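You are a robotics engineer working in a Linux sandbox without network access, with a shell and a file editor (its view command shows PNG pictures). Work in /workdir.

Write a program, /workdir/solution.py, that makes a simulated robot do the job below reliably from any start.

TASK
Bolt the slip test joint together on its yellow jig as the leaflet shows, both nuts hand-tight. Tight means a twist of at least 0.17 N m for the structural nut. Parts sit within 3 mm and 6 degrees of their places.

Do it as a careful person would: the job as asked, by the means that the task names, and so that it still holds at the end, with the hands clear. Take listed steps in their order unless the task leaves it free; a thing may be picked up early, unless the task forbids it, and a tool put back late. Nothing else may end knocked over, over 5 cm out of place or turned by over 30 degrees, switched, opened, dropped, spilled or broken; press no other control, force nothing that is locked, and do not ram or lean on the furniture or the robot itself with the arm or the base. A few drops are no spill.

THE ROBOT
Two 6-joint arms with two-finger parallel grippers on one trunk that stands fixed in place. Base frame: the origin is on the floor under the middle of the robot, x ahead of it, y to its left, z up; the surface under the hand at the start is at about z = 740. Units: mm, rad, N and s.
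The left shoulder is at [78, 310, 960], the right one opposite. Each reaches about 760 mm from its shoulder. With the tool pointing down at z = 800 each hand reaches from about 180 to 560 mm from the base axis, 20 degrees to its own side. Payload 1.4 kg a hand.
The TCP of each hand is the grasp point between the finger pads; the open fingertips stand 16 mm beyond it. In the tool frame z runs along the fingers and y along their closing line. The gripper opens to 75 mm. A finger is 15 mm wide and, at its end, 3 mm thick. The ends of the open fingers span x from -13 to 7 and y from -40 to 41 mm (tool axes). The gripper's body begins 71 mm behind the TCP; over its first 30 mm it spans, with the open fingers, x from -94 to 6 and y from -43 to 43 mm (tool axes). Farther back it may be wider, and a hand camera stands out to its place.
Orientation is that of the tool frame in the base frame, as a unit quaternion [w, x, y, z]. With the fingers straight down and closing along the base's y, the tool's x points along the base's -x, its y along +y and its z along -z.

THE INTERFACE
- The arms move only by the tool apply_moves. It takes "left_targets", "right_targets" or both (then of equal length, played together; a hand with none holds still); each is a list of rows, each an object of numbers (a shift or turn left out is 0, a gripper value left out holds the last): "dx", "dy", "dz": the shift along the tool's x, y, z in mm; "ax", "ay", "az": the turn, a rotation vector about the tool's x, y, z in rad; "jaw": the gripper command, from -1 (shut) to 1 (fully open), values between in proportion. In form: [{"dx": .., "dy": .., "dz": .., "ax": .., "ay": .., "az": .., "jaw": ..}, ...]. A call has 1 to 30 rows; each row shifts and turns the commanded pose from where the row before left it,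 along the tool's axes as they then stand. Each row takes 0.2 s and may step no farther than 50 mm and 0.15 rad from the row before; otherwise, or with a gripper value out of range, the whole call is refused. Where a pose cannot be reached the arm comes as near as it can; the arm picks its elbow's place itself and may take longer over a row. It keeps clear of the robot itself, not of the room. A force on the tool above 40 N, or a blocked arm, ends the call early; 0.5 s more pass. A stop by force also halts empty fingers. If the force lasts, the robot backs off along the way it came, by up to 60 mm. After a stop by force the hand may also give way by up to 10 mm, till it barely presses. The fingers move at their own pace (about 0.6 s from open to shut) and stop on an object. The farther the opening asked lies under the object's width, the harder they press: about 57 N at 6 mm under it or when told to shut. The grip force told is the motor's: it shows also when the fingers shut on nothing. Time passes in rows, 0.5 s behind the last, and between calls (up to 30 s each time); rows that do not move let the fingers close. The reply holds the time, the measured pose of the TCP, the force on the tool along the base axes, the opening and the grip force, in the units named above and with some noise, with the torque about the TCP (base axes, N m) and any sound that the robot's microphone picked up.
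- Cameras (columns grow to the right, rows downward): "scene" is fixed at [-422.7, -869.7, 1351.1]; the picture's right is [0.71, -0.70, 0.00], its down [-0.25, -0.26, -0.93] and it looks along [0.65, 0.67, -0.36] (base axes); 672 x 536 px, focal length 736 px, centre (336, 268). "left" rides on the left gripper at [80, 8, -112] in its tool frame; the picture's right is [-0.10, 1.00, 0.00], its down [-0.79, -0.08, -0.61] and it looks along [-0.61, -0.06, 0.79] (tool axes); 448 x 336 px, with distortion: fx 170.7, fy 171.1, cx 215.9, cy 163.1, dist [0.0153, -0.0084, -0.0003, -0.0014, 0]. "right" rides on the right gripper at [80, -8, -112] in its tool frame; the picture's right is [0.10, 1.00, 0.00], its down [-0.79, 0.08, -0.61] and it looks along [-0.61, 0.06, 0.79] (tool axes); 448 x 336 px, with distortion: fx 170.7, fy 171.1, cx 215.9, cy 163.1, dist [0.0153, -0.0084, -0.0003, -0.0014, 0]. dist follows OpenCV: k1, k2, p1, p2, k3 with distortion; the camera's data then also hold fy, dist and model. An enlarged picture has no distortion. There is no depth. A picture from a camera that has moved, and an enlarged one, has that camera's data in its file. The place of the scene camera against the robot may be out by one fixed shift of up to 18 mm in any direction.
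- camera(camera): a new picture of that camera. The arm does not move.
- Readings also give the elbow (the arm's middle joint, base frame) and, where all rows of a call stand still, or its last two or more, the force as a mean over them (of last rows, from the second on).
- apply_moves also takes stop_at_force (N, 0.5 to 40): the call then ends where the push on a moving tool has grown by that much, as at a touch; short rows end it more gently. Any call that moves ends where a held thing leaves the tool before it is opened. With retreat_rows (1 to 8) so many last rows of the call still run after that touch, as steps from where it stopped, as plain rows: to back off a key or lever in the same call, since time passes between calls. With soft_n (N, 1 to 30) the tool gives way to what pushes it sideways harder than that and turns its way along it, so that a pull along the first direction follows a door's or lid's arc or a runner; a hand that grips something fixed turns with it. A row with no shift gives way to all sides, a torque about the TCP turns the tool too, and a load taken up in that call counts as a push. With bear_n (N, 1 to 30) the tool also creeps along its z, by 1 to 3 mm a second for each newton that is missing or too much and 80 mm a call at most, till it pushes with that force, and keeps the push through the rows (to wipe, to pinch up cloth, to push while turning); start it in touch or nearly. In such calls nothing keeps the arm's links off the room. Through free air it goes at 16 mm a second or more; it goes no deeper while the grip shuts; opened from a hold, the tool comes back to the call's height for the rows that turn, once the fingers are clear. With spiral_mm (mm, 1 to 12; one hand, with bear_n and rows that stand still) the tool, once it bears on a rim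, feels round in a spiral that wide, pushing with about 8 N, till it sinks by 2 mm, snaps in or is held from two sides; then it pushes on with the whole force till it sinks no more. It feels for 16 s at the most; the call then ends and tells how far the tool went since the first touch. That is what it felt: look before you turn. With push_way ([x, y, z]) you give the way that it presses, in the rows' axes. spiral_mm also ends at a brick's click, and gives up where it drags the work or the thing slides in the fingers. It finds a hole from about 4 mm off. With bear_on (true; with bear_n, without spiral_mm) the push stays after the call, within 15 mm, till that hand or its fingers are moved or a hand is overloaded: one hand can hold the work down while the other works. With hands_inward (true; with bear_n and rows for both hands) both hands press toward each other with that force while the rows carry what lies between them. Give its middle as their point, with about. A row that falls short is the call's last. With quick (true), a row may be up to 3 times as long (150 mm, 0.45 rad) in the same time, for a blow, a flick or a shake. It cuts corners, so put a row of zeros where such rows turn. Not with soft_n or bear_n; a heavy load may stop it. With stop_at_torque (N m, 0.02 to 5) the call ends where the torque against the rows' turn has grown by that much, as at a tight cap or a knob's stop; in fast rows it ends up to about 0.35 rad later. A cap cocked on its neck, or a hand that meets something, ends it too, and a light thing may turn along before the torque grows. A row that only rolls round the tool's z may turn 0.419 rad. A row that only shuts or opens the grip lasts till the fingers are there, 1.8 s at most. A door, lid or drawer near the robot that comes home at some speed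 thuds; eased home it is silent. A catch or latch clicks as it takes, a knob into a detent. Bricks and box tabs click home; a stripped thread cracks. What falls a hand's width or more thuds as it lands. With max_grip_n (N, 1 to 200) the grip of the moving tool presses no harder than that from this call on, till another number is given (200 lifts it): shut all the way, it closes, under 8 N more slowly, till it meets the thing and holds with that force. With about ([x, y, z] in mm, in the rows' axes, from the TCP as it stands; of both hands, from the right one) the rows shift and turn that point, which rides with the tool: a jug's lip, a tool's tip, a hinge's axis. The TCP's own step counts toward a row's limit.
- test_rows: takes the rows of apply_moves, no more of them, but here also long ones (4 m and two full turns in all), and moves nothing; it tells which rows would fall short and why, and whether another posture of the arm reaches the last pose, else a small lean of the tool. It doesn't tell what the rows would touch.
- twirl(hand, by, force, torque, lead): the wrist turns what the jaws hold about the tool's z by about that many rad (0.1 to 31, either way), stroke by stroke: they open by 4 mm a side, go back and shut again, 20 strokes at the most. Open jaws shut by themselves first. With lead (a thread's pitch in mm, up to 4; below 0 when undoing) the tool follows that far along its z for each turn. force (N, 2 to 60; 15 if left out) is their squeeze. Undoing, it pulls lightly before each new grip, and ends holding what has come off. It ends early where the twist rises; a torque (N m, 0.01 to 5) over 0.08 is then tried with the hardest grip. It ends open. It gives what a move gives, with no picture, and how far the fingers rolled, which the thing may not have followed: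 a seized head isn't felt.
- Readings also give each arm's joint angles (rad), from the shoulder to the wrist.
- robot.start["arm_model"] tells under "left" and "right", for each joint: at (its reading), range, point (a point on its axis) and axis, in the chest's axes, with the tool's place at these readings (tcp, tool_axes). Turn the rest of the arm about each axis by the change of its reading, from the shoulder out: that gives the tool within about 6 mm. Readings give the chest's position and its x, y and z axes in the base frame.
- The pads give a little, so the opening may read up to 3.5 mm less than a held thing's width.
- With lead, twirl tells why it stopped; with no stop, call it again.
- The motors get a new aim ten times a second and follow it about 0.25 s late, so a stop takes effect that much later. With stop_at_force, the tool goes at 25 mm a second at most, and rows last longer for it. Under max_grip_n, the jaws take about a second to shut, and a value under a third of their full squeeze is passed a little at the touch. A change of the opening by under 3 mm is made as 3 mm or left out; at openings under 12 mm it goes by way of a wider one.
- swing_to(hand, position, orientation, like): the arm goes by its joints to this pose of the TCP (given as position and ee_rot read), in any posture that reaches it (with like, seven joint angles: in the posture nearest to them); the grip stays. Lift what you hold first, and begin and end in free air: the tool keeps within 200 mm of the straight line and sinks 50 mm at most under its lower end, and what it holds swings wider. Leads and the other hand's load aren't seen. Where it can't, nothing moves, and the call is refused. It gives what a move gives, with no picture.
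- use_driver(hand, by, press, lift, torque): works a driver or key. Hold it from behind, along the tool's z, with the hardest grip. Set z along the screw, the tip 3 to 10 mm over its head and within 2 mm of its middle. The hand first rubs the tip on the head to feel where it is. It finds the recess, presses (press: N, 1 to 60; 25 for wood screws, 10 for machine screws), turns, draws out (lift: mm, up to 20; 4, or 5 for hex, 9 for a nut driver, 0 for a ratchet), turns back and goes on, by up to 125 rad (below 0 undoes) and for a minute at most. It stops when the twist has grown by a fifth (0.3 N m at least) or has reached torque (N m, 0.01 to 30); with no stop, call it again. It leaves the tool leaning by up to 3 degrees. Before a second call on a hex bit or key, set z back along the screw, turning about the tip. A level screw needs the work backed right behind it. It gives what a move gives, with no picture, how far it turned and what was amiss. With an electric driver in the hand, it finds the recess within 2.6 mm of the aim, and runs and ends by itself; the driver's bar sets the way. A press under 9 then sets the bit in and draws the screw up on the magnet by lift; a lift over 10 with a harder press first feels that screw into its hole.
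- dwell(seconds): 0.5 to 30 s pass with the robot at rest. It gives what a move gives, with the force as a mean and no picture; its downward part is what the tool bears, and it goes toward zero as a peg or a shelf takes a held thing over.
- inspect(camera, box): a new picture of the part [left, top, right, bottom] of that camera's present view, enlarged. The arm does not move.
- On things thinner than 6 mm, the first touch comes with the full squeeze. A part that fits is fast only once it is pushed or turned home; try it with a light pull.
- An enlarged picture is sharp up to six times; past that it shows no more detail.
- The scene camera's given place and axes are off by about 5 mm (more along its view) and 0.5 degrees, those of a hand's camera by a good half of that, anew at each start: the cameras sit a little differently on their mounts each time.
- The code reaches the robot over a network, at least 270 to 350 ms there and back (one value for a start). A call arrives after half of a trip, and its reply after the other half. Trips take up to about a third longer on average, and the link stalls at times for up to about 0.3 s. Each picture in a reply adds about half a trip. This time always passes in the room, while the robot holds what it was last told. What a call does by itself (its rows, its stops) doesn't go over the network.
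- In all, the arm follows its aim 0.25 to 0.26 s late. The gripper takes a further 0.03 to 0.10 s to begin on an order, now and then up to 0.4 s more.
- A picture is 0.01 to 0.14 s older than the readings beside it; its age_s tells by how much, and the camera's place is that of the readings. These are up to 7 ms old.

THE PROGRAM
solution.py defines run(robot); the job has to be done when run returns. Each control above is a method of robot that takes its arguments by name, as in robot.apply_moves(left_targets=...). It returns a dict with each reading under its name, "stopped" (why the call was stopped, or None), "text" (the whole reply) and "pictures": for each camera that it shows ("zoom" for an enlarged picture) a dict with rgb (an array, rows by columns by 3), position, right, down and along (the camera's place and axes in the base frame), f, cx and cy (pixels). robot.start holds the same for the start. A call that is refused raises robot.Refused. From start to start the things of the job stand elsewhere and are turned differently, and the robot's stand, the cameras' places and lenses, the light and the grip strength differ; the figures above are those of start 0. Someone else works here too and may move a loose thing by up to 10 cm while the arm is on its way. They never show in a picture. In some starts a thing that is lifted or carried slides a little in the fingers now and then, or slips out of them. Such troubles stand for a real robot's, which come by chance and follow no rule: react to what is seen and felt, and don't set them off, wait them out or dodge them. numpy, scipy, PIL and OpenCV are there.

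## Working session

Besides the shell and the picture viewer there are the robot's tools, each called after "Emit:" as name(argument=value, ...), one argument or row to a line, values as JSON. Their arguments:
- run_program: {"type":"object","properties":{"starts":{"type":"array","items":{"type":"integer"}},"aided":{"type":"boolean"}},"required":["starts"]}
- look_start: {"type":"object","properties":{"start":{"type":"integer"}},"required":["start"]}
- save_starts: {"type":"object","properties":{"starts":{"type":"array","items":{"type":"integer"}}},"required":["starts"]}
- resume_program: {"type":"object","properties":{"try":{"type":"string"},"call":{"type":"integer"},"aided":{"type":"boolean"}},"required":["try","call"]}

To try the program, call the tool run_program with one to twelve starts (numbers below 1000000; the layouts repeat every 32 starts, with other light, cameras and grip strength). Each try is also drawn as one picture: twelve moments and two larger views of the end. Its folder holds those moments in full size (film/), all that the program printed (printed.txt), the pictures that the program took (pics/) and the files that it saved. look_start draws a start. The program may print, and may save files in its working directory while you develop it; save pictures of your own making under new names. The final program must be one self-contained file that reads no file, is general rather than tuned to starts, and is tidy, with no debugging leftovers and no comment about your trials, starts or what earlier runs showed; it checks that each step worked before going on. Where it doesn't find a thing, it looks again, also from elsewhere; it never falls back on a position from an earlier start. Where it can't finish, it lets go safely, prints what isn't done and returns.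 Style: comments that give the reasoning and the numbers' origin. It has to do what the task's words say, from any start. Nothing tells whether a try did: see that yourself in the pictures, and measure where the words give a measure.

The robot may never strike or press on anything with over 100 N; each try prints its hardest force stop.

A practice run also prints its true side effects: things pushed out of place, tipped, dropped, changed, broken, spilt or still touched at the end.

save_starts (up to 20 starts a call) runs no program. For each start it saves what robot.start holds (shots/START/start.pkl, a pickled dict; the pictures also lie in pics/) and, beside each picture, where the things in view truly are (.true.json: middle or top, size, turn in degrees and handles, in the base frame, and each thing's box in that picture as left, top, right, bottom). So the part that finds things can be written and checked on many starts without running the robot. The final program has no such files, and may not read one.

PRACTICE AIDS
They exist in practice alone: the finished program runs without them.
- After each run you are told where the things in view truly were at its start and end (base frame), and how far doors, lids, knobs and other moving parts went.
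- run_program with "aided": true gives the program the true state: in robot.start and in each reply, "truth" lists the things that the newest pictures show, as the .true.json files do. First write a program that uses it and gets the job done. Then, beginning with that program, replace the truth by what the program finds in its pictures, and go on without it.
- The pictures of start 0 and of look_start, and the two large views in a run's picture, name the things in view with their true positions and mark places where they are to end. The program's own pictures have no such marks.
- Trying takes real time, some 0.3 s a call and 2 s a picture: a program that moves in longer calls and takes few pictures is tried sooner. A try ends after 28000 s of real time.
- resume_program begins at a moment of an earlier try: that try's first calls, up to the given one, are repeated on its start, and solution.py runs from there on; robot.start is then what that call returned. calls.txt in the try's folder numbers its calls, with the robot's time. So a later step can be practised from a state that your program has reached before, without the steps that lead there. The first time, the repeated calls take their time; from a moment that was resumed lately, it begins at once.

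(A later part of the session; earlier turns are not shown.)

```bash
cd /workdir && cat src/j_job.py
```

```text
# ---------------------------------------------------------------------------
# The job, as the leaflet has it.
# ---------------------------------------------------------------------------

POCKET_TOP, BOLT_TOP = 23.2, 70.3  # over the jig's foot
LEAD = 2.0 / (2 * np.pi)  # mm a radian, at the pitch of M16
# The task asks for 0.17 N m. Joint friction adds about 0.1 N m to the twist that is read and blurs it by as
# much again, and a nut that is hand-tight should not come loose at a touch.
HAND_TIGHT = 0.55
SNAG = 0.35  # N m more, by which a running nut is taken to have met something
# The chamfers catch a part from 2.5 mm off. One that lands beside them slides away from the shoulder as the
# soft arm presses on, so it is aimed 1 mm short. Later tries add shifts (mm) along the camera's line of sight,
# which is least sure, first toward the shoulder, and then across it.
RETRIES = ((0, 0), (2, 0), (-2.5, 0), (0, 0), (4, 0), (-4.5, 0), (0, 2.5), (0, -2.5))


class Seat:
    """A part's place on the jig: y along it, the height of the part's underside, and its turn."""

    def __init__(self, kind, y, z, yaw=0.0):
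        self.kind, self.y = kind, y
        self.pose = pose([0, y, z], yaw)
        self.rise = (POCKET_TOP if kind is BOLT else BOLT_TOP) - z  # so high over the seat, the part is free


SEATS = [Seat(BOLT, 30, 15), Seat(BOLT, -30, 15), Seat(WASHER, 30, 25), Seat(WASHER, -30, 25), Seat(COVER, 0, 29),
         Seat(PULL, 62, 35, np.pi), Seat(PULL, -62, 35), Seat(COVER, 0, 45),
         Seat(WASHER, 30, 51), Seat(WASHER, -30, 51), Seat(NUT, 30, 55), Seat(NUT, -30, 55)]


class Job(Worker):
    def __init__(self, robot):
        super().__init__(robot)
        self.fitted, self.done = {}, []
        self.misses = 0  # of the present seat

    def bolts(self, seat):
        """The bolts that a part goes over."""
        return [thing for other, thing in self.fitted.items()
                if other.kind is BOLT and seat.kind is not BOLT and other.y * seat.y >= 0]

    def target(self, seat):
        T = self.jig.pose @ seat.pose
        if seat.kind in (WASHER, NUT):
            T[:2, 3] = apply(self.bolts(seat)[0].pose, [0, 0, 50])[:2]
        return T

    def planner(self, seat):
        return Planner(self.arms, self.ground(), seat.kind, self.target(seat), self.jig)

    def way_in(self, arm, seat):
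        """The cost of fitting the part as it is held, and its turn for that."""
        cost, turn = leaving(arm, self.ground(), seat.kind, self.target(seat), inverse(arm.in_hand)[None], arm.width)
        return cost[0], turn[0]

    def fetch(self, seat):
        """Gets a part into a hand that can bring it to its seat."""
        kind = seat.kind
        if self.out and self.out.held and self.misses in (3, 6, 9):
            # The hold may be to blame for so many misses.
            self.put_aside(self.out, self.planner(seat))
        for _ in range(6):
            if self.out and self.out.held:
                if np.isfinite(self.way_in(self.out, seat)[0]):
                    return self.out
                self.put_aside(self.out, self.planner(seat))
            known = self.scene.loose(kind)
            self.search(kind, self.last_seen)
            self.last_seen = None
            parts = self.scene.loose(kind)
            if not parts:
                raise Impasse(f"no {kind.name} is to be seen")
            # A part that was lost or has missed its seat goes first, as it may lie on others or in their way.
            found = [part for part in parts
                     if part not in known or (np.abs(apply(inverse(self.jig.pose), part.middle)[:2]) < (60, 140)).all()]
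            planner = self.planner(seat)
            move = planner.first_move(found)
            if found and move is None and self.shove(found[0]):
                continue
            move = move or planner.first_move(parts)
            nearest = min(parts, key=lambda part: part.middle[0])
            if kind in (COVER, PULL) and nearest.middle[0] > 520:
                if (move is None or move.cost > (7 if nearest.middle[0] > 610 else 14)) and self.slide_nearer(nearest):
                    continue
            if (move is None or len(move.part.failed) > 1) and self.shove(move.part if move else nearest):
                continue
            if move is None:
                # They may have been mistaken, so they are looked for anew.
                for part in parts:
                    self.scene.forget(part)
                raise Setback(f"no {kind.name} is within reach")
            self.take(move)
            if move.stop is not None:
                self.set_down(move.arm, move.stop)
        raise Setback(f"no hold on a {kind.name} would do")

    def lower(self, arm, seat):
        """Takes the held part over its bolts or into its pocket: a nut onto the bolt's tip, all else to the seat."""
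        turn = self.way_in(arm, seat)[1]
        things = [self.jig] + self.bolts(seat)
        inward = unit((arm.chain.base - self.target(seat)[:3, 3]) * [1, 1, 0])

        def goal(height):
            return shifted(self.target(seat) @ turn @ inverse(arm.in_hand), height * UP)

        def short(height):
            T, (along, across) = goal(height), RETRIES[self.misses % len(RETRIES)]
            sight = np.cross(T[:3, 1], UP)
            # The arm is stiffest along its fingers, so a tilted hand wedges a bolt's head against the far chamfer.
            early = 1 + (seat.kind is BOLT) * np.interp(tilt_of(T), (25 * DEG, 55 * DEG), (0, 1.6))
            return shifted(T, early * inward + along * np.copysign(1, sight @ inward) * sight + across * T[:3, 1])

        def look():
            if False in self.watch(arm, things)[:1]:
                self.take_bearings(arm)

        def sinks(aim, heights, enough):
            """Aims ever lower till all of the part is low enough. The arm gives about 1 N for each millimetre."""
            for height in heights:
                lined_up = [aim(seat.rise + 3)] if height == heights[0] and aim is short else []
                arm.glide(*lined_up, aim(height), pace=0.2)
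                self.watch(arm, things)
                T = arm.pose @ arm.in_hand
                off = T[:3, 3] - self.target(seat)[:3, 3]
                dbg("  lowered to", float(height), "off", off, "lean", lean_of(T) / DEG, "enough", float(enough), "F", arm.force, tru(seat.kind, arm))  #dbg
                if np.hypot(*off[:2]) > 3.8:
                    return False
                if off[2] + lean_of(T) * seat.kind.radius / 2 < enough:
                    return True
            return False

        dbg("offer", seat.kind.name, seat.y, "ht", ht(goal(0)), "margin", arm.margin(goal(seat.rise)))  #dbg
        for bolt in things[1:]:
            bolt.loosen(spread(0.2, 0.2, 0.1, 0.3, 0.3, 1))
        if seat.kind in (COVER, PULL):
            # A plate hides what is under it, so the bolts are first looked at from beside them.
            self.travel(arm, shifted(goal(seat.rise + 30), [-60, 0, 0]))
            self.take_bearings(arm)
            view = arm.close_up(apply(self.jig.pose, upright(rectangle(100, 150), 15, 70)))
            for thing in [self.jig, *self.fitted.values()]:
                self.scene.measure(arm, view, thing, 60)
            arm.glide(goal(seat.rise + 30), pace=0.6)
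            arm.trim()
        else:
            self.travel(arm, goal(seat.rise + 34))
            self.take_bearings(arm)
        look()
        self.steer(arm, short, (seat.rise + 18, seat.rise + 7), look, 1.9)
        back = short(seat.rise + 12)
        if seat.kind is NUT:
            entered = sinks(short, (seat.rise - 4, seat.rise - 8), seat.rise - 1)
        else:
            # Where the fingers have no room lower down, the part slides the last bit by itself.
            drop = max(-1, *(0.5 - room(self.ground(), goal(0)[None], arm.width + gap)[0] for gap in (0, 12)))
            entered = (sinks(short, (seat.rise - 7, seat.rise - 13), seat.rise - 4)
                       and sinks(goal, (drop, drop - 5), drop + 4.5 + 2 * min(self.misses, 3)))
        if not entered:
            arm.glide(back, pace=0.3)
            raise Blocked(f"the {seat.kind.name} doesn't go down")

    def on_seat(self, arm, seat, T):
        """Looks, if need be from further back too, whether a part that was let go near a pose lies on its seat."""
        target = self.target(seat)
        period = 2 * np.pi / seat.kind.alike
        target = target @ pose(turn=period * np.round(yaw_of(inverse(target) @ T) / period))
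        part = self.scene.add(seat.kind, target, spread(1, 1, 2, 2, 2, 3), self.jig)
        for again in (False, True):
            if again:
                with suppress(Halted):
                    self.overlook(*target[:2, 3], arm)
                part.put(target, spread(1.5, 1.5, 4, 4, 4, 4), self.jig)
            view = arm.close_up(np.vstack([part.corners] + [bolt.corners for bolt in self.bolts(seat)]), 14)
            for thing in [self.jig] + self.bolts(seat):
                self.scene.measure(arm, view, thing, 60)
            seen = self.scene.measure(arm, view, part)
            off = untwist(part.pose @ inverse(target), target[:3, 3])
            dbg("confirm", seat.kind.name, seat.y, seen, deg6(off), tru(seat.kind, arm))  #dbg
            if seen and off[2] < 3 and lean_of(part.pose) < 4 * DEG:
                # A bolt's head has only half a millimetre of play in its pocket.
                off *= [0, 0, 0, 0, 0, 1] if seat.kind is BOLT else [1, 1, 0, 0, 0, 1]
                part.put(twist(off, target[:3, 3]) @ target, spread(0.35, 0.35, 0.2, 0.2, 0.2, 1.5), self.jig)
                self.fitted[seat] = part
                return True
        if seen:
            part.put(part.pose, spread(1, 1, 1, 2, 2, 3))
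        else:
            self.scene.remove(part)
        return False

    # -- the nuts -------------------------------------------------------------------------------

    def stroke(self, arm, seat, angle, height):
        """Spins a nut clockwise from a height over its seat. Tells whether the twist stopped it."""
        axis, start = self.target(seat)[:3, 3], arm.wanted
        # Till the thread has taken, the hand goes slowly and leans on the nut by 2 mm of the arm's give.
        starting = height > seat.rise - 4.5
        path = arc(start, turned(start, -angle, axis), -angle, axis)
        path[1:, 2, 3] -= np.linspace(0, angle * LEAD, len(path))[1:] + 2 * starting
        try:
            arm.follow(path, 0.7 if starting else 1.2, stop_at_torque=SNAG)
        except Halted as halt:
            if "torque" not in str(halt):
                raise
            return True
        dbg("  stroke", angle / DEG, "miss", deg6(arm.miss(path[-1])), "F", arm.force, "M", arm.torque)  #dbg
        return False

    def tighten(self, arm, seat, angle):
        """Turns a nut on step by step, and reads its twist after each. Tells whether it has become hand-tight."""
        axis, start = self.target(seat)[:3, 3], arm.wanted
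        turn, step = 0.0, 2 * DEG
        while turn < angle:
            turn = min(turn + step, angle)
            arm.glide(shifted(turned(start, -turn, axis), -turn * LEAD * UP))
            lack = HAND_TIGHT - arm.twist_about(axis)
            dbg("  tighten", turn / DEG, "twist", float(HAND_TIGHT - lack), "open", arm.opening, "F", arm.force)  #dbg
            if lack <= 0:
                return True
            # Once a nut bears, its twist grows by about 1.3 N m a radian; a step makes up half of what lacks.
            step = np.clip(lack / 2.6, 2 * DEG, 2 * step)
        return False

    def note_nut(self, seat, height, yaw):
        T = pose(self.target(seat)[:3, 3] + height * UP, yaw)
        self.fitted[seat].put(T, spread(0.4, 0.4, 0.7, 1, 1, 4), self.jig)

    def nut_height(self, seat):
        return self.fitted[seat].pose[2, 3] - self.target(seat)[2, 3]

    def look_at_nut(self, arm, seat):
        nut, cover = self.fitted[seat], self.fitted[SEATS[7]]
        view = arm.close_up(np.r_[nut.corners, cover.corners], 6)
        for thing in (cover, self.bolts(seat)[0]):
            self.scene.measure(arm, view, thing, 60)
        self.scene.measure(arm, view, nut)
        dbg("  nut", nut.pose[:3, 3] - self.target(seat)[:3, 3], "lean", lean_of(nut.pose) / DEG, "yaw", yaw_of(nut.pose) / DEG, tru(NUT, arm), tru(JIG, arm))  #dbg

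    def start_nut(self, arm, seat):
        """Gives the nut on the bolt's tip its first stroke. Come what may, it is then let go and not pulled at."""
        T = arm.pose @ arm.in_hand
        height, before = T[2, 3] - self.target(seat)[2, 3], arm.pose
        angle = stroking(arm, self.ground(), before[None], self.target(seat)[:3, 3])[1][0]
        arm.held = None
        self.fitted[seat] = self.scene.add(NUT, T, spread(1, 1, 1, 1, 1, 1))
        try:
            self.stroke(arm, seat, angle, height)
        finally:
            self.note_nut(seat, min(height, seat.rise - 2.5), yaw_of(arm.pose @ inverse(before) @ T))
        arm.set_opening(NUT_GRIP.opening)

    def best_stroke(self, arm, nut, turns=(0,)):
        """The cost, the grasp and the angle of the best stroke on a nut, as it stands or turned a little."""
        grasps = np.concatenate([pose(turn=yaw_of(nut.pose) + turn) @ NUT_GRIP.tools for turn in turns])
        costs, angles = stroking(arm, self.ground(nut), pose(nut.pose[:3, 3]) @ grasps, nut.pose[:3, 3])
        return costs.min(), grasps[costs.argmin()], angles[costs.argmin()]

    def grip_nut(self, arm, seat):
        """Takes a fresh grip on a nut that is on its bolt, and tells by what angle the hand can turn from there."""
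        nut = self.fitted[seat]

        def tool(height=0):
            return shifted(grasp, nut.pose[:3, 3] + height * UP)

        for _ in range(4):
            (cost, grasp, angle), yaw = self.best_stroke(arm, nut), yaw_of(nut.pose)
            dbg(" regrip", arm.side, ht(tool()), "cost", float(cost), angle / DEG)  #dbg
            if not np.isfinite(cost):
                raise Setback("the nut is out of reach")
            if arm is self.out and np.linalg.norm(arm.pose[:3, 3] - nut.middle) < 25:
                back = wrap(yaw_of(tool() @ inverse(arm.wanted)) - np.pi / 2) + np.pi / 2
                arm.follow(arc(arm.wanted, tool(1), back, nut.pose[:3, 3]), 1.4)
                self.look_at_nut(arm, seat)
                arm.trim(0.5)
                dbg("  back, miss", deg6(arm.miss(tool())))  #dbg
                if size_of(arm.miss(tool())) > 2:
                    arm.glide(tool())
            else:
                if self.out:
                    self.rise(self.out)
                self.travel(arm, hover(tool()), NUT_GRIP.opening)
                self.take_bearings(arm)
                self.look_at_nut(arm, seat)
                self.steer(arm, tool, (22, 0), lambda: self.look_at_nut(arm, seat), 2)
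            # The fingers line up a nut that is turned by some degrees. For more, the stroke is chosen anew:
            # at the end of its reach, the hand can't simply turn further back.
            if abs(wrap(yaw_of(nut.pose) - yaw, np.pi / 3)) < 7 * DEG and size_of(arm.miss(tool())) < 6:
                break
        else:
            raise Setback("the hand doesn't get to the nut")
        arm.set_opening(0)
        dbg("  shut", arm.opening, deg6(arm.miss(tool())), "F", arm.force, "M", arm.torque)  #dbg
        if arm.opening < NUT_GRIP.width - 5:
            self.last_seen = nut.middle
            self.scene.remove(self.fitted.pop(seat))
            raise Setback("the nut is not on its bolt")
        self.note_nut(seat, self.nut_height(seat), yaw)
        return angle

    def run_down(self, seat):
        """Turns a started nut down stroke by stroke, since no hand reaches the bolts upright enough to twirl it."""
        nut = self.fitted[seat]
        arm = min(self.arms, key=lambda arm: self.best_stroke(arm, nut, ROUND[:6:2])[0] + 0.6 * (arm is not self.out))
        stops = 0
        # The thread is under eight turns long, and a stroke is about a flat at the least.
        for _ in range(48):
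            angle = self.grip_nut(arm, seat)
            height, yaw, before = self.nut_height(seat), yaw_of(nut.pose), arm.pose
            # A stop takes effect 0.25 s late, so the hand feels its way wherever the nut may come to bear.
            feeling = stops or height - angle * LEAD < 0.6
            stopped = self.tighten(arm, seat, angle) if feeling else self.stroke(arm, seat, angle, height)
            turn = wrap(yaw_of(arm.pose @ inverse(before)) + np.pi / 2) - np.pi / 2
            self.note_nut(seat, height + turn * LEAD, yaw + turn)
            arm.set_opening(NUT_GRIP.opening)
            dbg("  turned", turn / DEG, stopped)  #dbg
            # It is tight when it sits on its washer, and a fresh grip meets the twist again at once.
            stops = (stops + 1 if -turn < 15 * DEG else 1) if stopped else 0
            if stops >= 2 and self.nut_height(seat) < 1.8:
                self.rise(arm)
                self.look_at_nut(arm, seat)  #dbg
                return
            if stops >= 4:
                raise Setback("the nut jams on its thread")
        raise Setback("the nut doesn't run down")

    # -- the whole job --------------------------------------------------------------------------

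    def fit_part(self, seat):
        if seat not in self.fitted:
            arm = self.fetch(seat)
            try:
                self.lower(arm, seat)
            except Blocked:
                self.misses += 1
                raise
            if seat.kind is NUT:
                self.start_nut(arm, seat)
            else:
                T = arm.pose @ arm.in_hand
                self.let_go(arm)
                if not self.on_seat(arm, seat, T):
                    raise Setback(f"the {seat.kind.name} is not on its seat")
        if seat.kind is NUT:
            self.run_down(seat)

    def recover(self, seat):
        """Gets the hand clear after a setback, and takes note of a part that has slipped out."""
        arm = self.out
        if arm is None:
            return
        T = None
        if arm.held:
            arm.set_opening(0)
            if arm.has_slipped():
                T, arm.held = arm.pose @ arm.in_hand, None
                self.last_seen = T[:3, 3]
        if not arm.held and arm.opening < FULLY_OPEN - 5:
            arm.set_opening(min(arm.opening + 14, FULLY_OPEN))
        self.rise(arm)
        if T is not None and seat.kind is not NUT and np.hypot(*(T - self.target(seat))[:2, 3]) < 12:
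            self.on_seat(arm, seat, T)

    def work(self):
        self.survey()
        for seat in SEATS:
            if seat in self.fitted: self.done.append(seat); continue  #dbg
            checkpoint(self)  #dbg
            self.misses, trouble = 0, None
            for _ in range(12):
                try:
                    if trouble:
                        self.recover(seat)
                    self.fit_part(seat)
                    break
                except (Setback, Halted) as setback:
                    dbg("SETBACK", setback)  #dbg
                    trouble = setback
            else:
                raise trouble
            self.done.append(seat)

    def stand_back(self):
        """Leaves nothing in the hands, and takes them away from the work."""
        for _ in range(3):
            try:
                if self.out and self.out.held and not self.out.has_slipped():
                    self.rise(self.out)
                    self.put_aside(self.out, self.planner(SEATS[len(self.done)]))
                elif self.out and len(self.done) < len(SEATS):
                    self.let_go(self.out)
                return self.park()
            except (Setback, Halted):
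                continue


def run(robot):
    job = Job(robot)
    restore(job)  #dbg
    try:
        job.work()
    except Exception as reason:  # whatever ends the job, the hands are still to be emptied and taken away
        dbg("STOPPED", _tb.format_exc())  #dbg
        print(f"Stopped: {reason}. Not done:", ", ".join(seat.kind.name for seat in SEATS if seat not in job.done))
    job.stand_back()
```

```bash
cd /workdir && cat tail_drop2.py rec.py t50.py && cat src/b_parts.py && diff <(cat src_v7/g_scene.py) src/g_scene.py | head -80
```

```text
# ---- lets plates and upper washers fall near the jig, to practise the recovery; ends before the nuts (development only)
_RNG=None;_DROPPED={};_send=Arm.send;_lower=Job.lower;_PLAN={};_fit=Job.fit_part
def _lower2(job,arm,seat):
    global _RNG
    if _RNG is None: _RNG=np.random.default_rng(int(abs(_R.start['left_position'][0]*1000+_R.start['right_position'][1]*77)))
    n=len(job.fitted);_PLAN.clear()
    if n>=4 and n not in _DROPPED and _RNG.random()<(.75 if n<8 else .6):
        _PLAN.update(n=n,xy=job.target(seat)[:2,3],d=_RNG.uniform(35,100) if n<8 else _RNG.uniform(8,40))
    try: _lower(job,arm,seat)
    finally: _PLAN.clear()
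def _send2(arm,aims,opening=None,**o):
    k=None
    if arm.held and opening is None and _PLAN:
        P=np.array([apply(arm.corrected(twist(-arm.lead,a[:3,3])@a)@arm.in_hand,arm.held.middle) for a in aims])
        near=np.linalg.norm(P[:,:2]-_PLAN['xy'],axis=1)<_PLAN['d']
        if near.any(): k=int(near.argmax())
    if k is None: return _send(arm,aims,opening,**o)
    _DROPPED[_PLAN['n']]=1;_PLAN.clear()
    if k>0: _send(arm,aims[:k])
    _send(arm,aims[k:k+1],min(arm.opening+25,75));_send(arm,[arm.aim]*2);_send(arm,[arm.aim],0)
    dbg('DROPPED',arm.held.name,P[k]);raise Halted('dropped')
def _fit2(job,seat):
    if seat.kind is NUT: raise Impasse('practice ends here')
    _fit(job,seat)
Arm.send=_send2;Job.lower=_lower2;Job.fit_part=_fit2
# ---- recording wrapper (development only)
import pickle as _pk, time as _tm, traceback as _tb, os as _os
_RESUME=None
class _Rec:
    def __init__(s,robot):
        s._r=robot;s.start=robot.start;s.Refused=robot.Refused;s.t=0.;s.truth=[];s.n0=0
        if _RESUME:
            s.ck=_pk.load(open(_RESUME,'rb'));s.start=s.ck['start'];s.n0=s.ck['call']
            for p in s.start['pictures'].values(): p['rgb']=np.full((336,448,3),99,np.uint8)
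        s.log=[('start',{},s._slim(s.start))]
    def _slim(s,r):
        r=dict(r)
        if 'pictures' in r: r['pictures']={k:{a:b for a,b in p.items() if a!='rgb'} for k,p in r['pictures'].items()}
        return r
    def __getattr__(s,name):
        f=getattr(s._r,name)
        def call(**kw):
            r=f(**kw);s.log.append((name,kw,s._slim(r)));s.t=r.get('time_s',s.t)
            if r.get('pictures'): s.truth=r.get('truth',[])
            return r
        return call
_LOGF=None;_R=None
def dbg(*a):
    _LOGF.write('%3d %6.1f '%(_R.n0+len(_R.log)-1,_R.t)+' '.join(str(np.round(x,2).tolist()) if isinstance(x,(np.ndarray,float)) else str(x) for x in a)+'\n');_LOGF.flush()
def deg6(v): return np.round(np.asarray(v)/[1,1,1,DEG,DEG,DEG],1)
def chi(r): H,P,s,C=r.lesson;return float(np.sqrt(s@np.linalg.solve(P,s)))
def tru(kind,arm):
    c=[t for t in _R.truth if kind.name in t['name'] and 'board' not in t['name'] and 'centre' in t]
    if not c: return ''
    t=min(c,key=lambda t:np.linalg.norm(t['centre']-arm.pose[:3,3]));return 'TRUE %s y%s t%s'%([int(v) for v in t['centre']],int(t['yaw']),t.get('tilt'))
_run=run
def run(robot):
    global _LOGF,_R
    _LOGF=open('dbg.txt','w');_R=_Rec(robot);t=_tm.time();c=_tm.process_time()
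    try: _run(_R)
    finally:
        dbg('end; real %.0f s, cpu %.0f s'%(_tm.time()-t,_tm.process_time()-c));_pk.dump(_R.log,open('rec.pkl','wb'))
def ht(T): return '%d/%d'%(np.degrees(np.arctan2(-T[0,1],T[1,1])),-np.degrees(np.arcsin(T[2,0])))
_KINDS={k.name:k for k in (JIG,TRAY,RACK,TUB,LEAFLET,BOLT,WASHER,NUT,COVER,PULL)}
def checkpoint(job):
    S=job.scene;al=S.things+S.spares;ix=lambda t:None if t is None else al.index(t);n=_R.n0+len(_R.log)-1
    d=dict(mean=S.belief.mean,cov=np.float64(S.belief.covariance),n=len(S.things),things=[(t.kind.name,t.block,t.origin,ix(t.base)) for t in al],call=n,
           fitted={SEATS.index(s):ix(t) for s,t in job.fitted.items()},out=job.out and job.out.side,jig=ix(job.jig),
           arms=[{k:v for k,v in a.__dict__.items() if k not in('robot','belief','chain','wide','held')} for a in job.arms],start=_R.log[0][2])
    dbg('CHECKPOINT',len(job.fitted))
    if len(job.fitted) in (0,5,10): _pk.dump(d,open('ck%d.pkl'%len(job.fitted),'wb'))
def restore(job):
    if not _RESUME: return
    d=_R.ck;S=job.scene;al=[Thing(S.belief) for _ in d['things']];S.belief.mean,S.belief.covariance=d['mean'],d['cov']
    for t,(k,b,o,base) in zip(al,d['things']): t.kind,t.block,t.origin,t.base=_KINDS[k],b,o,None if base is None else al[base]
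    S.things,S.spares=al[:d['n']],al[d['n']:];job.fitted={SEATS[k]:al[v] for k,v in d['fitted'].items()};job.jig=al[d['jig']]
    for a,v in zip(job.arms,d['arms']): a.__dict__.update(v)
    job.out=next((a for a in job.arms if a.side==d['out']),None);job.checked=list(job.arms);job.survey=lambda:None
from dev import *
L=run_log(sys.argv[1]);ims=[load(L[int(k)][2]['file'])['rgb'] for k in sys.argv[3:]]
sheet(ims,int(sys.argv[2]));print([i.shape for i in ims])

# ---------------------------------------------------------------------------
# The parts. Sizes are those of the M16 set as measured in enlarged pictures.
# Each part's origin is the middle of its underside; long sides run along y.
# ---------------------------------------------------------------------------

PEDESTALS = [(x, y) for x in (-90, -20) for y in (70, 0)]


def jig_shape():
    shape = Shape()
    shape.prism(rectangle(100, 260), 2, 15, 1.2)
    for side in (1, -1):
        outer, mouth, seat = (polygon(6, size, 0, 30 * side) for size in (36.4, 28, 25.1))
        shape.prism(outer, 15, 23.2, holes=[upright(polygon(6, 26, 0, 30 * side), 14, 24)])
        shape.rim(mouth, 23.2, (-1, 0.8), (0, 1))
        shape.rim(seat, 21.4, (-1, 0), (-1, 0.8))
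        shape.rim(seat, 15, (-1, 0), (0, -1))
        shape.prism(rectangle(67.2, 17, 0, 107 * side), 15, 35)
        for x in (29.6, -29.6):
            foot, ridge = rectangle(8, 17, x, 107 * side), rectangle(4, 17, x, 107 * side)
            shape.posts(foot, 35, 40.5)
            shape.rim(ridge, 42.8, (1, 0.5), (0, 1))
            shape.solid(np.vstack([upright(foot, 35, 40.5), upright(ridge, 35, 42.8)]))
    return shape


def bolt_shape():
    shape = Shape(0.5)
    shape.prism(polygon(6, 24), 0, 10, 1.1)
    shape.flanks(0, 0, 15.9, 10, 53.3)
    shape.circle(0, 0, 10, 15.9, (1, 0), (0, -1))
    shape.circle(0, 0, 53.3, 15.9, (1, 0), (1, 1))
    shape.circle(0, 0, 55.3, 12.7, (1, 1), (0, 1))
    shape.solid(np.vstack([upright(polygon(16, 15.6), 10, 53.3), upright(polygon(16, 12.5), 10, 55.3)]))
    return shape


def washer_shape():
    shape = Shape(0.5)
    shape.rod(0, 0, 30, 0, 4, [shape.bore(0, 0, 16.7, 0, 4)])
    return shape


def nut_shape():
    shape = Shape(0.5)
    shape.prism(polygon(6, 24), 0, 13, 0.7, [shape.bore(0, 0, 16.8, 0, 13)])
    return shape


def plate_shape(length, thickness, holes):
    shape = Shape(0.7)
    shape.prism(rectangle(50, length), 0, thickness, 0, [shape.bore(0, y, 18.5, 0, thickness) for y in holes])
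    return shape


def rack_shape():
    shape = Shape(1.5)
    shape.prism(rectangle(300, 170), 0, 7.8, 1)
    for y in (36, -36):
        shape.solid(upright(rectangle(279, 10, 0, y), 7.8, 18))
    return shape


def tray_shape():
    shape = Shape(1.0)
    shape.prism(rectangle(220, 190), 0, 7.8, 1)
    for x, y in PEDESTALS:
        shape.rod(x, y, 22.7, 7.8, 18)
    return shape


# Cross-sections of a finger in tool axes, from its tip up: z, the x of its front and back edge, and
# how far its inner and outer face lie beyond half the opening. The tips meet first.
FINGER = np.array([(16, 6.5, -7.5, 0, 3), (-11, 6.5, -33, 1.6, 7.7), (-42, 6.5, -62, 3.5, 20.5),
                   (-71, 6.5, -105, 5, 26)])


def finger_rings(opening, side):
    return np.array([[(x, side * (opening / 2 + y), z)
                      for x, y in ((front, inner), (front, outer), (back, outer), (back, inner))]
                     for z, front, back, inner, outer in FINGER])


def fingers_shape(opening):
    shape = Shape(0.5)
    for side in (1, -1):
        rings = finger_rings(opening, side)
        for k in range(4):
            shape.ridge(rings[:3, k], [(ring[k - 1], ring[k - 3]) for ring in rings[:2]], 0.75)
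            shape.ridge(rings[0, [k - 1, k]], [(rings[1, k], rings[0, k - 3])], 0.75)
        for low, high in zip(rings, rings[1:]):
            shape.solid(np.vstack([low, high]), skin=0.6)
    return shape


def fingers_cover(opening):
    """The fingers as something that only hides; swollen, lest their edges pass for a part's."""
    shape = Shape()
    for side in (1, -1):
        rings = finger_rings(opening, side)
        for low, high in zip(rings, rings[1:]):
            shape.solid(np.vstack([low, high]), skin=-0.5)
    shape.solid(upright(rectangle(100, 86, -44), -101, -71))
    return shape


def tub_shape():
    """A laundry tub by its foot and inner rim, with room over its middle for what is heaped in it."""
    shape = Shape(2.0)
    shape.rim(rectangle(280, 200), 0, (1, 0), (0, -1))
    shape.rim(rectangle(284, 202), 81, (1, 0), (0, 1))
    shape.solid(upright(rectangle(290, 210), 0, 81), skin=12.0)
    shape.solid(upright(rectangle(240, 140), 0, 150), skin=30.0)
    return shape


def leaflet_shape():
    """A card that leans away from the robot; its origin is the middle of its foot."""
    shape = Shape(2.0)
    up, left = np.array([np.sin(26 * DEG), 0, np.cos(26 * DEG)]), np.array([0, 210.0, 0])
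    face = np.cross(up, unit(left))
    shape.line(-left, left, face, -up)
    for side in (left, -left):
        shape.line(side, side + 280 * up, face, side)
    for low in range(0, 280, 20):
        shape.solid([side + mark * up - depth * face
                     for side in (left, -left) for mark in (low, low + 20) for depth in (0, 3)])
    return shape
30c30,31
<     can rest, given as their pose over a point of the surface that bears them.
---
>     can rest, given as their pose over a point of the surface that bears them. The falls
>     are further stances, which they take only by mishap.
33c34
<     def __init__(self, name, shape, alike=1, paint=None, mass=0.0, stances=(np.eye(4),), spots=None):
---
>     def __init__(self, name, shape, alike=1, paint=None, mass=0.0, stances=(np.eye(4),), falls=(), spots=None):
35c36
<         self.paint, self.mass, self.stances = paint, mass, stances
---
>         self.paint, self.mass, self.stances, self.falls = paint, mass, stances, falls
53c54,58
< ON_EDGE = pose((-6.5, 0, 12), about(1, np.pi / 2) @ about(2, np.pi / 2))  # a nut on one of its flats
---
> ON_FLAT = pose((-6.5, 0, 12), about(1, np.pi / 2) @ about(2, np.pi / 2))  # of a nut
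> ON_EDGE = pose((-2, 0, 15), about(1, np.pi / 2))  # of a washer that has rolled
> # A plate with one side, or one end, up on the jig.
> LEANING = tuple(T for sign in (1, -1) for T in (pose((0, 0, 12.5), about(1, sign * 30 * DEG)),
>                                                 pose(turn=about(0, sign * 16 * DEG))))
62,65c67,70
< WASHER = Kind("washer", washer_shape(), 36, "steel", 0.015)
< NUT = Kind("nut", nut_shape(), 6, "brass", 0.03, (np.eye(4), ON_EDGE))
< COVER = Kind("cover plate", plate_shape(116, 6, (30, -30)), 2, "steel", 0.25)
< PULL = Kind("pull plate", plate_shape(120, 10, (32,)), 1, "red", 0.45)
---
> WASHER = Kind("washer", washer_shape(), 36, "steel", 0.015, falls=(ON_EDGE,))
> NUT = Kind("nut", nut_shape(), 6, "brass", 0.03, (np.eye(4), ON_FLAT))
> COVER = Kind("cover plate", plate_shape(116, 6, (30, -30)), 2, "steel", 0.25, falls=LEANING)
> PULL = Kind("pull plate", plate_shape(120, 10, (32,)), 1, "red", 0.45, falls=LEANING)
117c122
<     feet = np.c_[np.zeros(15), np.linspace(-55, 55, 15), np.zeros(15)] if kind.radius > 40 else np.zeros((1, 3))
---
>     feet = np.outer(np.linspace(-55, 55, 15) if kind.radius > 40 else 0, stance[:3, 1])
127c132,133
<             places = np.c_[in_sight[:, :2], ground.under(in_sight[:, None] + feet @ about(2, yaw).T).max(1)]
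---
>             heights = ground.under(in_sight[:, None] + feet @ about(2, yaw).T) - feet[:, 2]
>             places = np.c_[in_sight[:, :2], heights.max(1)]
289c295,298
<         """Adds the things of some kinds that show in a view and are not yet known. A fallen part may lie on others."""
---
>         """Adds the things of some kinds that show in a view and are not yet known. A fallen part may lie on others.
> 
>         Returns the likenesses that were too faint for that: their merit, kind and place.
>         """
291c300
<         found, bare = [], 0.3 if fallen else 0.7
---
>         found, faint, bare = [], [], 0.3 if fallen else 0.7
298c307
<             for stance in kind.stances:
---
>             for stance in kind.stances + fallen * kind.falls:
314,315c323,326
<             if (merit > needed + 0.05 * fallen and self.plausible(arm, view, paint, kind, fitted, bare) if kind.mass
<                     else merit > GOOD_FIT and not self.loose(kind)):
---
>             if merit < FAINT_FIT or (not self.plausible(arm, view, paint, kind, fitted, bare) if kind.mass
>                                      else self.loose(kind)):
>                 continue
>             if merit > needed + 0.05 * fallen:
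318a330,332
>             else:
>                 faint.append((merit, kind, apply(fitted, kind.middle)))
>         return faint
```

```bash
cd /workdir && cat src/c_vision.py && cat dev.py
```

```text
# ---------------------------------------------------------------------------
# Pictures, and fitting shapes to their edges.
# ---------------------------------------------------------------------------

BINS = 8  # edge directions that are told apart in the coarse search
# Shares of a shape's edges that must show: to take a closer look, to follow a thing, and to believe in a new one.
FAINT_FIT, GOOD_FIT, SURE_FIT = 0.38, 0.45, 0.6


class View:
    """A picture without distortion, with its camera's pose as the arm reads it."""

    def __init__(self, picture):
        axes = np.column_stack([picture[key] for key in ("right", "down", "along")])
        self.camera = pose(picture["position"], Rotation.from_matrix(axes).as_matrix())
        self.focal = np.array([picture["f"], picture.get("fy", picture["f"])], float)
        self.centre = np.array([picture["cx"], picture["cy"]], float) - 0.5
        rgb = np.ascontiguousarray(picture["rgb"], np.uint8)
        self.size = np.array(rgb.shape[1::-1])
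        valid = np.ones(rgb.shape[:2], np.uint8)
        if "dist" in picture:
            K = np.array([[self.focal[0], 0, self.centre[0]], [0, self.focal[1], self.centre[1]], [0, 0, 1]])
            maps = cv2.initUndistortRectifyMap(K, np.array(picture["dist"], float), None, K,
                                               tuple(map(int, self.size)), cv2.CV_32FC1)
            rgb = cv2.remap(rgb, *maps, cv2.INTER_CUBIC, borderMode=cv2.BORDER_REPLICATE)
            valid = cv2.remap(valid, *maps, cv2.INTER_NEAREST)
        else:
            # An enlarged picture is padded with black where the box has other proportions.
            valid[~rgb.any((1, 2))] = 0
            valid[:, ~rgb.any((0, 2))] = 0
        self.valid = cv2.erode(valid, np.ones((9, 9), np.uint8), borderValue=0) > 0
        self.rgb = rgb
        # The power lifts the faint edges on black parts toward those on bright ones.
        tone = cv2.GaussianBlur(255 * (rgb.astype(np.float32) / 255 + 0.03) ** 0.7, (0, 0), 0.7)
        self.slopes = [cv2.Scharr(tone, cv2.CV_32F, *order, scale=1 / 32) for order in ((1, 0), (0, 1))]
        steep = np.sqrt((self.slopes[0] ** 2 + self.slopes[1] ** 2).mean(2))
        # Most of a picture is flat, so its gentler slopes tell the grain.
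        self.faint = 0.7 + 2.2 * np.percentile(steep[self.valid], 35)
        self.gaps, self.evidence = None, {}

    def pixels(self, points):
        """Pixel places and depths of points in the base frame."""
        local = (points - self.camera[:3, 3]) @ self.camera[:3, :3]
        depth = np.maximum(local[..., 2:], 1e-3)
        return local[..., :2] / depth * self.focal + self.centre, local[..., 2]

    def cells(self, pixels):
        """Row and column of the nearest pixel, and whether that is a part of the picture."""
        column = np.clip(pixels[..., 0] + 0.5, 0, self.size[0] - 1).astype(int)
        row = np.clip(pixels[..., 1] + 0.5, 0, self.size[1] - 1).astype(int)
        return row, column, self.valid[row, column]

    def share(self, mask, points):
        """The share of some points that fall on a mask's pixels."""
        row, column, valid = self.cells(self.pixels(points)[0])
        return (mask[row, column] & valid).mean(-1)

    def edge_gaps(self):
        """For each direction and pixel, how far off the next edge of that direction is."""
        if self.gaps is None:
            gx, gy = self.slopes
            xx, yy, xy = (gx * gx).mean(2), (gy * gy).mean(2), (gx * gy).mean(2)
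            angle = 0.5 * np.arctan2(2 * xy, xx - yy)
            steep = np.sqrt(xx + yy)
            dx, dy = (np.int16(30 * steep * part) for part in (np.cos(angle), np.sin(angle)))
            edges = (cv2.Canny(dx, dy, 30 * self.faint, 60 * self.faint, L2gradient=True) > 0) & self.valid
            self.gaps = np.array([
                cv2.distanceTransform(np.uint8(~(edges & (np.abs(wrap(angle - k * np.pi / BINS, np.pi)) < 0.36))),
                                      cv2.DIST_L2, 3) for k in range(BINS)])
        return self.gaps

    def edge_evidence(self, blur):
        """Nearness to an edge of each direction, less what is usual round there: clutter counts nothing."""
        blur = round(2 * blur) / 2
        if blur not in self.evidence:
            near = np.exp(-0.5 * np.minimum(self.edge_gaps() / blur, 9) ** 2)
            usual = np.array([cv2.blur(layer, (int(20 * blur),) * 2) for layer in near])
            self.evidence[blur] = np.float32((near - usual) * self.valid)
        return self.evidence[blur]

    def edges_across(self, pixels, normals, reach):
        """Places (px along each normal) and strengths of the edges within reach of some pixels."""
        steps = np.arange(-np.ceil(reach) - 1, np.ceil(reach) + 1.1, 0.5)
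        tangents = normals[:, ::-1] * [-1, 1]
        gx = gy = 0
        for aside in (-1.0, 1.0):
            where = np.float32((pixels + aside * tangents)[:, None] + steps[:, None] * normals[:, None])
            gx, gy = (total + cv2.remap(slope, where, None, cv2.INTER_CUBIC, borderMode=cv2.BORDER_REPLICATE) / 2
                      for total, slope in zip((gx, gy), self.slopes))
        across = ((gx * normals[:, :1, None] + gy * normals[:, 1:, None]) ** 2).mean(2)
        steep = np.sqrt(across)
        before, here, after = steep[:, :-2], steep[:, 1:-1], steep[:, 2:]
        peak = (here > before) & (here >= after)
        places = steps[1:-1] + peak * 0.25 * (before - after) / np.minimum(before - 2 * here + after, -1e-6)
        aligned = (across / ((gx ** 2 + gy ** 2).mean(2) + 1e-6))[:, 1:-1]
        return places, peak * here * aligned ** 4


class Contour:
    """Those edge samples of some placed shapes that a view can see, a few pixels apart."""

    def __init__(self, view, bodies, cover=(), limit=700):
        self.view = view
        eye = view.camera[:3, 3]
        parts = []
        for shape, T in bodies:
            index, points = shape.outline(apply(inverse(T), eye))
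            along = shape.edges[index, 3:6] * shape.edges[index, 13:]
            parts.append(np.c_[apply(T, points), along @ T[:3, :3].T])
        rows = np.vstack(parts)
        pixels, depth = view.pixels(rows[:, :3])
        inside = view.cells(pixels)[2] & (depth > 15)
        rows, pixels = rows[inside], pixels[inside]
        lengths = np.linalg.norm(view.pixels(rows[:, :3] + rows[:, 3:6])[0] - pixels, axis=1)
        spacing = max(2.5, lengths.sum() / limit)
        chosen = np.diff(np.cumsum(np.minimum(lengths / spacing, 1)) // 1, prepend=0) > 0
        rows = rows[chosen]
        for shape, T in list(cover) + list(bodies):
            back = inverse(T)
            rows = rows[~shape.hides(apply(back, eye), apply(back, rows[:, :3]))]
        self.points, self.along = rows[:, :3], rows[:, 3:]
        pixels = view.pixels(self.points)[0]
        self.normals = unit(view.pixels(self.points + self.along)[0] - pixels)[:, ::-1] * [1, -1]

    def __len__(self):
        return len(self.points)

    def coarse_scores(self, turns, shifts, blur):
        """For many trial motions, how many samples then lie within about blur px of a fitting edge."""
        gaps = self.view.edge_gaps()
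        points = self.points @ turns.transpose(0, 2, 1) + shifts[:, None]
        pixels = self.view.pixels(points)[0]
        along = self.view.pixels(points + self.along @ turns.transpose(0, 2, 1))[0] - pixels
        direction = np.round(np.arctan2(-along[..., 0], along[..., 1]) * BINS / np.pi).astype(int) % BINS
        row, column, valid = self.view.cells(pixels)
        return np.where(valid, np.exp(-0.5 * np.minimum(gaps[direction, row, column] / blur, 9) ** 2), 0.25).sum(1)

    def shift_scores(self, shifts, blur):
        """For many shifts, the mean evidence of edges under the samples."""
        direction = np.round(np.arctan2(self.normals[:, 1], self.normals[:, 0]) * BINS / np.pi).astype(int) % BINS
        row, column, _ = self.view.cells(self.view.pixels(self.points + shifts[:, None])[0])
        return self.view.edge_evidence(blur)[direction, row, column].mean(1)

    def pull(self, motion, pivot, blur):
        """How each sample's pixel moves with the pose, how far off its edge is, and the trust in that."""
        view = self.view
        points = apply(motion, self.points)
        pixels, depth = view.pixels(points)
        places, strength = view.edges_across(pixels, self.normals, 2.5 * blur + 0.5)
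        near = np.exp(-0.5 * (places / blur) ** 2)
        clear = strength ** 2 / (strength ** 2 + view.faint ** 2)
        share = near * clear * np.sqrt(strength)
        best = (np.arange(len(places)), share.argmax(1))
        # Beside a far stronger edge, a weak one is mostly the halo that sharpening leaves.
        trust = (near * clear)[best] * np.minimum(1, 3 * strength[best] / (strength.max(1) + 1e-6))
        flat = (pixels - view.centre) / view.focal
        scaled = self.normals * view.focal
        by_shift = (np.c_[scaled, -(scaled * flat).sum(1)] / depth[:, None]) @ view.camera[:3, :3].T
        return np.c_[by_shift, np.cross(points - pivot, by_shift)], places[best], trust * view.cells(pixels)[2]


class Fit:
    """The motion that lays shapes on their edges, its covariance, and how well they then fit."""

    def __init__(self, motion, covariance, trust, surprise):
        self.motion, self.covariance = motion, covariance
        self.count = len(trust)
        self.quality = trust.mean() if self.count >= 8 else 0.0
        self.merit = self.quality - 0.004 * surprise
        # Of two poses of one thing, that which explains more edges is better, even if some of them are faint.
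        self.evidence = self.count * (self.quality - 0.35)


def moved(bodies, motion):
    return [(shape, motion @ T) for shape, T in bodies]


def hunt(views, bodies, cover, pivot, prior, tries=500):
    """A few promising motions within the prior, by random search that narrows round the best."""
    random = np.random.default_rng(0)
    contours = [c for c in (Contour(view, bodies, cover, 260) for view in views) if len(c)]
    if not contours:
        return []
    root = np.linalg.cholesky(prior)
    J = np.vstack([c.pull(np.eye(4), pivot, 0.5)[0] for c in contours]) @ root
    scatter = np.sqrt((J ** 2).sum(1).mean())
    if scatter < 1.5:
        return []
    count = sum(map(len, contours))
    # Directions that hardly show in the pictures may be searched in longer steps.
    values, vectors = np.linalg.eigh(J.T @ J / len(J))
    trials = random.normal(size=(3 * tries, 6)) * 1.3
    for blur in np.geomspace(max(scatter / 3, 1.5), 1.2, 5):
        steps = trials @ root.T
        turns = rotation(steps[:, 3:])
        shifts = pivot + steps[:, :3] - turns @ pivot
        score = sum(c.coarse_scores(turns, shifts, blur) for c in contours) / count
        score -= 0.004 * (trials ** 2).sum(1)
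        best = []
        for i in np.argsort(-score)[:120]:
            if all(np.sqrt((((trials[i] - b) @ vectors) ** 2) @ values) > blur for b in best):
                best.append(trials[i])
                if len(best) == 8:
                    break
        stride = np.minimum(0.5 * blur / np.sqrt(np.maximum(values, 1e-9)), 0.6)
        children = np.repeat(best, tries // len(best), 0)
        trials = np.vstack([best, children + random.normal(size=children.shape) * stride @ vectors.T])
    return [twist(root @ b, pivot) for b in best[:3]]


def settle(views, bodies, cover, pivot, prior, motion, blurs):
    """Gauss-Newton on the distances to the nearest edges, within an ever narrower band."""
    stiffness = np.linalg.inv(prior)
    information, trust = stiffness, np.zeros(0)
    for band in blurs:
        contours = [c for c in (Contour(view, moved(bodies, motion), cover) for view in views) if len(c)]
        if not contours:
            break
        extra = np.eye(4)
        for blur in band:
            centre = apply(extra @ motion, pivot)
            J, off, trust = map(np.concatenate, zip(*(c.pull(extra, centre, blur) for c in contours)))
            # Neighbouring samples err together, so each counts as if good to 1.5 px only.
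            weight = trust / max(1.5, blur) ** 2
            information = J.T @ (J * weight[:, None]) + stiffness
            step = np.linalg.solve(information, J.T @ (weight * off) - stiffness @ untwist(extra @ motion, pivot))
            extra = twist(step, centre) @ extra
        motion = extra @ motion
    step = untwist(motion, pivot)
    return Fit(motion, np.linalg.inv(information), trust, step @ stiffness @ step)


def fit(views, bodies, cover, pivot, prior):
    """Moves the bodies together, about the pivot and within the prior, onto their edges."""
    starts = [np.eye(4)] + hunt(views, bodies, cover, pivot, prior)
    rough = max((settle(views, bodies, cover, pivot, prior, motion, [(3, 2.5, 2, 1.5), (1.2,)]) for motion in starts),
                key=lambda result: result.evidence + result.count * (result.merit - result.quality))
    return settle(views, bodies, cover, pivot, prior, rough.motion, [(1.5, 1.2, 1.0, 1.0)])
import json,glob,pickle,os,sys,time
from PIL import Image
for _f in sorted(glob.glob('/workdir/src/[a-z]_*.py')): exec(compile(open(_f).read(),_f,'exec'))
np.set_printoptions(suppress=True,linewidth=200,precision=2)
def load(path):
    p=json.load(open(path[:-4]+'.json'));p['rgb']=np.array(Image.open(path).convert('RGB'));return p
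def draw(view,bodies,cover=(),s=2,col=(255,0,255),img=None,limit=1500):
    if img is None: img=cv2.resize(view.rgb,None,fx=s,fy=s,interpolation=cv2.INTER_CUBIC)
    c=Contour(view,bodies,cover,limit)
    if len(c):
        for u in view.pixels(c.points)[0]: cv2.circle(img,(int(((u[0]+.5)*s-.5)*16),int(((u[1]+.5)*s-.5)*16)),10,col,-1,cv2.LINE_AA,4)
    return img
def sheet(imgs,cols,out='v/a.png'):
    h=max(i.shape[0] for i in imgs);w=max(i.shape[1] for i in imgs);rows=(len(imgs)+cols-1)//cols
    M=np.zeros((h*rows,w*cols,3),np.uint8)
    for k,i in enumerate(imgs): M[k//cols*h:k//cols*h+i.shape[0],k%cols*w:k%cols*w+i.shape[1]]=i
    Image.fromarray(M).save('/workdir/'+out)
VERB=[False]
def dbg(*a):
    if VERB[0]: print(' '.join(str(np.round(x,2).tolist()) if isinstance(x,(np.ndarray,float)) else str(x) for x in a))
def deg6(v): return np.round(np.asarray(v)/[1,1,1,DEG,DEG,DEG],1)
def chi(r): H,P,s,C=r.lesson;return float(np.sqrt(s@np.linalg.solve(P,s)))
def run_log(d):
    """the calls of a try; picture calls get r['file']"""
    L=pickle.load(open(d+'/rec.pkl','rb'));fs=[f for f in sorted(glob.glob(d+'/pics/*.png'),key=lambda f:int(os.path.basename(f).split('_')[0])) if '/000_' not in f]
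    pc=[r for n,kw,r in L[1:] if n in('camera','inspect')]
    for r,f in zip(pc,fs[len(fs)-len(pc):]): r['file']=f
    return L
def read_of(r,side):
    w,x,y,z=r[side+'_ee_rot'];return pose(r[side+'_position'],Rotation.from_quat([x,y,z,w]).as_matrix())
```

```bash
cd /workdir && cp -r src src_v8a && for s in 1008 333; do echo == $s; grep -n "DROPPED\|SETBACK\|STOPPED\|  new\|shove\|closer" runs/024_start$s/dbg.txt | sed -n '/DROPPED washer/,$p' | head -24 | cut -c1-170; done
```

```text
== 1008
1071:342  731.4 DROPPED washer [546.21, 3.4, 853.15]
1072:342  731.4 SETBACK dropped
1132:362  781.9   new washer q 0.7 [636.19, 183.5, 763.14] -89.97 92.1 fallen
1133:362  781.9 shove washer [636.19, 183.5, 763.14] lean 92.1 cost 4.23 left -19/27 [-0.0, -55.0, -0.0]
1140:366  791.4 SETBACK a washer isn't where it was
1159:372  799.1   new washer q 0.66 [556.49, 185.76, 763.34] -91.05 89.46 fallen
1160:372  799.1 shove washer [556.49, 185.76, 763.34] lean 89.46 cost 4.61 left -19/19 [-1.0, -54.99, 0.0]
1167:376  807.7 SETBACK a washer isn't where it was
1193:382  815.0   new washer q 0.75 [595.11, 185.65, 762.98] -91.12 89.33 fallen
1194:382  815.0 shove washer [595.11, 185.65, 762.98] lean 89.33 cost 4.79 left -19/27 [-1.07, -54.99, 0.0]
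1201:386  827.6 SETBACK a washer isn't where it was
1224:392  835.1   new washer q 0.7 [694.57, 217.0, 756.74] 0.0 32.46 fallen
1225:392  835.1 shove washer [694.57, 217.0, 756.74] lean 32.46 cost inf None None None
1287:423  890.6 SETBACK the washer is not on its seat
1337:451  940.1 SETBACK the washer is not on its seat
1386:478  980.4 SETBACK the washer is not on its seat
1432:506 1022.4 shove washer [694.88, 217.26, 756.79] lean 32.48 cost inf None None None
1433:506 1022.4 SETBACK no washer is within reach
1450:513 1034.5   new washer q 0.66 [635.58, -349.44, 763.26] -89.52 72.27 fallen
1451:513 1034.5 shove washer [635.58, -349.44, 763.26] lean 72.27 cost inf None None None
1452:513 1034.5 shove washer [635.58, -349.44, 763.26] lean 72.27 cost inf None None None
1453:513 1034.5 SETBACK no washer is within reach
1472:518 1041.5   new washer q 0.77 [607.85, -349.59, 763.53] 90.46 106.82 fallen
1473:518 1041.5 shove washer [607.85, -349.59, 763.53] lean 106.82 cost inf None None None
== 333
868:399  864.7 DROPPED washer [543.86, 15.22, 853.41]
869:399  864.7 SETBACK dropped
933:419  902.6   closer washer 0.4 [549.41, -15.84, 807.86] fallen
963:424  915.4   new washer q 0.81 [788.73, -433.22, 754.95] -134.92 90.6 fallen
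965:424  915.4   new washer q 0.76 [803.75, -448.09, 755.09] 45.13 88.98 fallen
966:424  915.4 shove washer [788.74, -433.21, 754.95] lean 90.6 cost inf None None None
1054:460  982.0   closer washer 0.58 [491.28, -348.07, 755.06] fallen
1062:461  982.0   closer washer 0.55 [554.22, -350.19, 754.5] fallen
1087:466  996.7   new washer q 0.74 [631.72, -161.12, 763.34] 87.86 84.86 fallen
1088:466  996.7 shove washer [631.72, -161.12, 763.34] lean 84.86 cost 4.34 right 19/35 [-2.05, -54.96, -0.0]
1094:469 1006.5 SETBACK the washer lies otherwise than thought
1095:470 1010.3 shove washer [630.44, -161.8, 762.44] lean 74.79 cost 4.31 right 19/35 [-1.87, -54.97, -0.0]
1103:477 1020.9 SETBACK the washer lies otherwise than thought
1104:478 1022.1 shove washer [624.64, -163.33, 761.88] lean 69.86 cost 4.16 right 19/35 [-1.79, -54.97, -0.0]
1115:488 1036.1 SETBACK the washer lies otherwise than thought
1116:489 1037.9 shove washer [617.19, -166.43, 760.32] lean 65.71 cost 3.76 right 19/27 [-1.86, -54.97, -0.0]
1123:493 1039.8 SETBACK the washer lies otherwise than thought
1124:494 1044.1 shove washer [622.16, -166.5, 760.6] lean 74.51 cost 4.0 right 19/27 [-2.08, -54.96, -0.0]
1138:505 1061.5   shoved miss [0.5, -0.1, 2.6, 0.0, -0.3, 0.4] F [7.0, 1.4, -1.7]
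1172:511 1067.3   new washer q 0.65 [432.69, -196.27, 754.81] 90.6 81.05 fallen
1173:511 1067.3 shove washer [432.69, -196.27, 754.81] lean 81.05 cost 2.66 right 40/19 [-1.18, 54.99, 0.0]
1180:515 1079.3 SETBACK a washer isn't where it was
1211:521 1087.1   new washer q 0.87 [492.44, -24.14, 756.06] 178.11 126.37 fallen
1213:521 1087.1   new washer q 0.68 [346.77, -198.11, 754.96] 90.14 88.5 fallen
```

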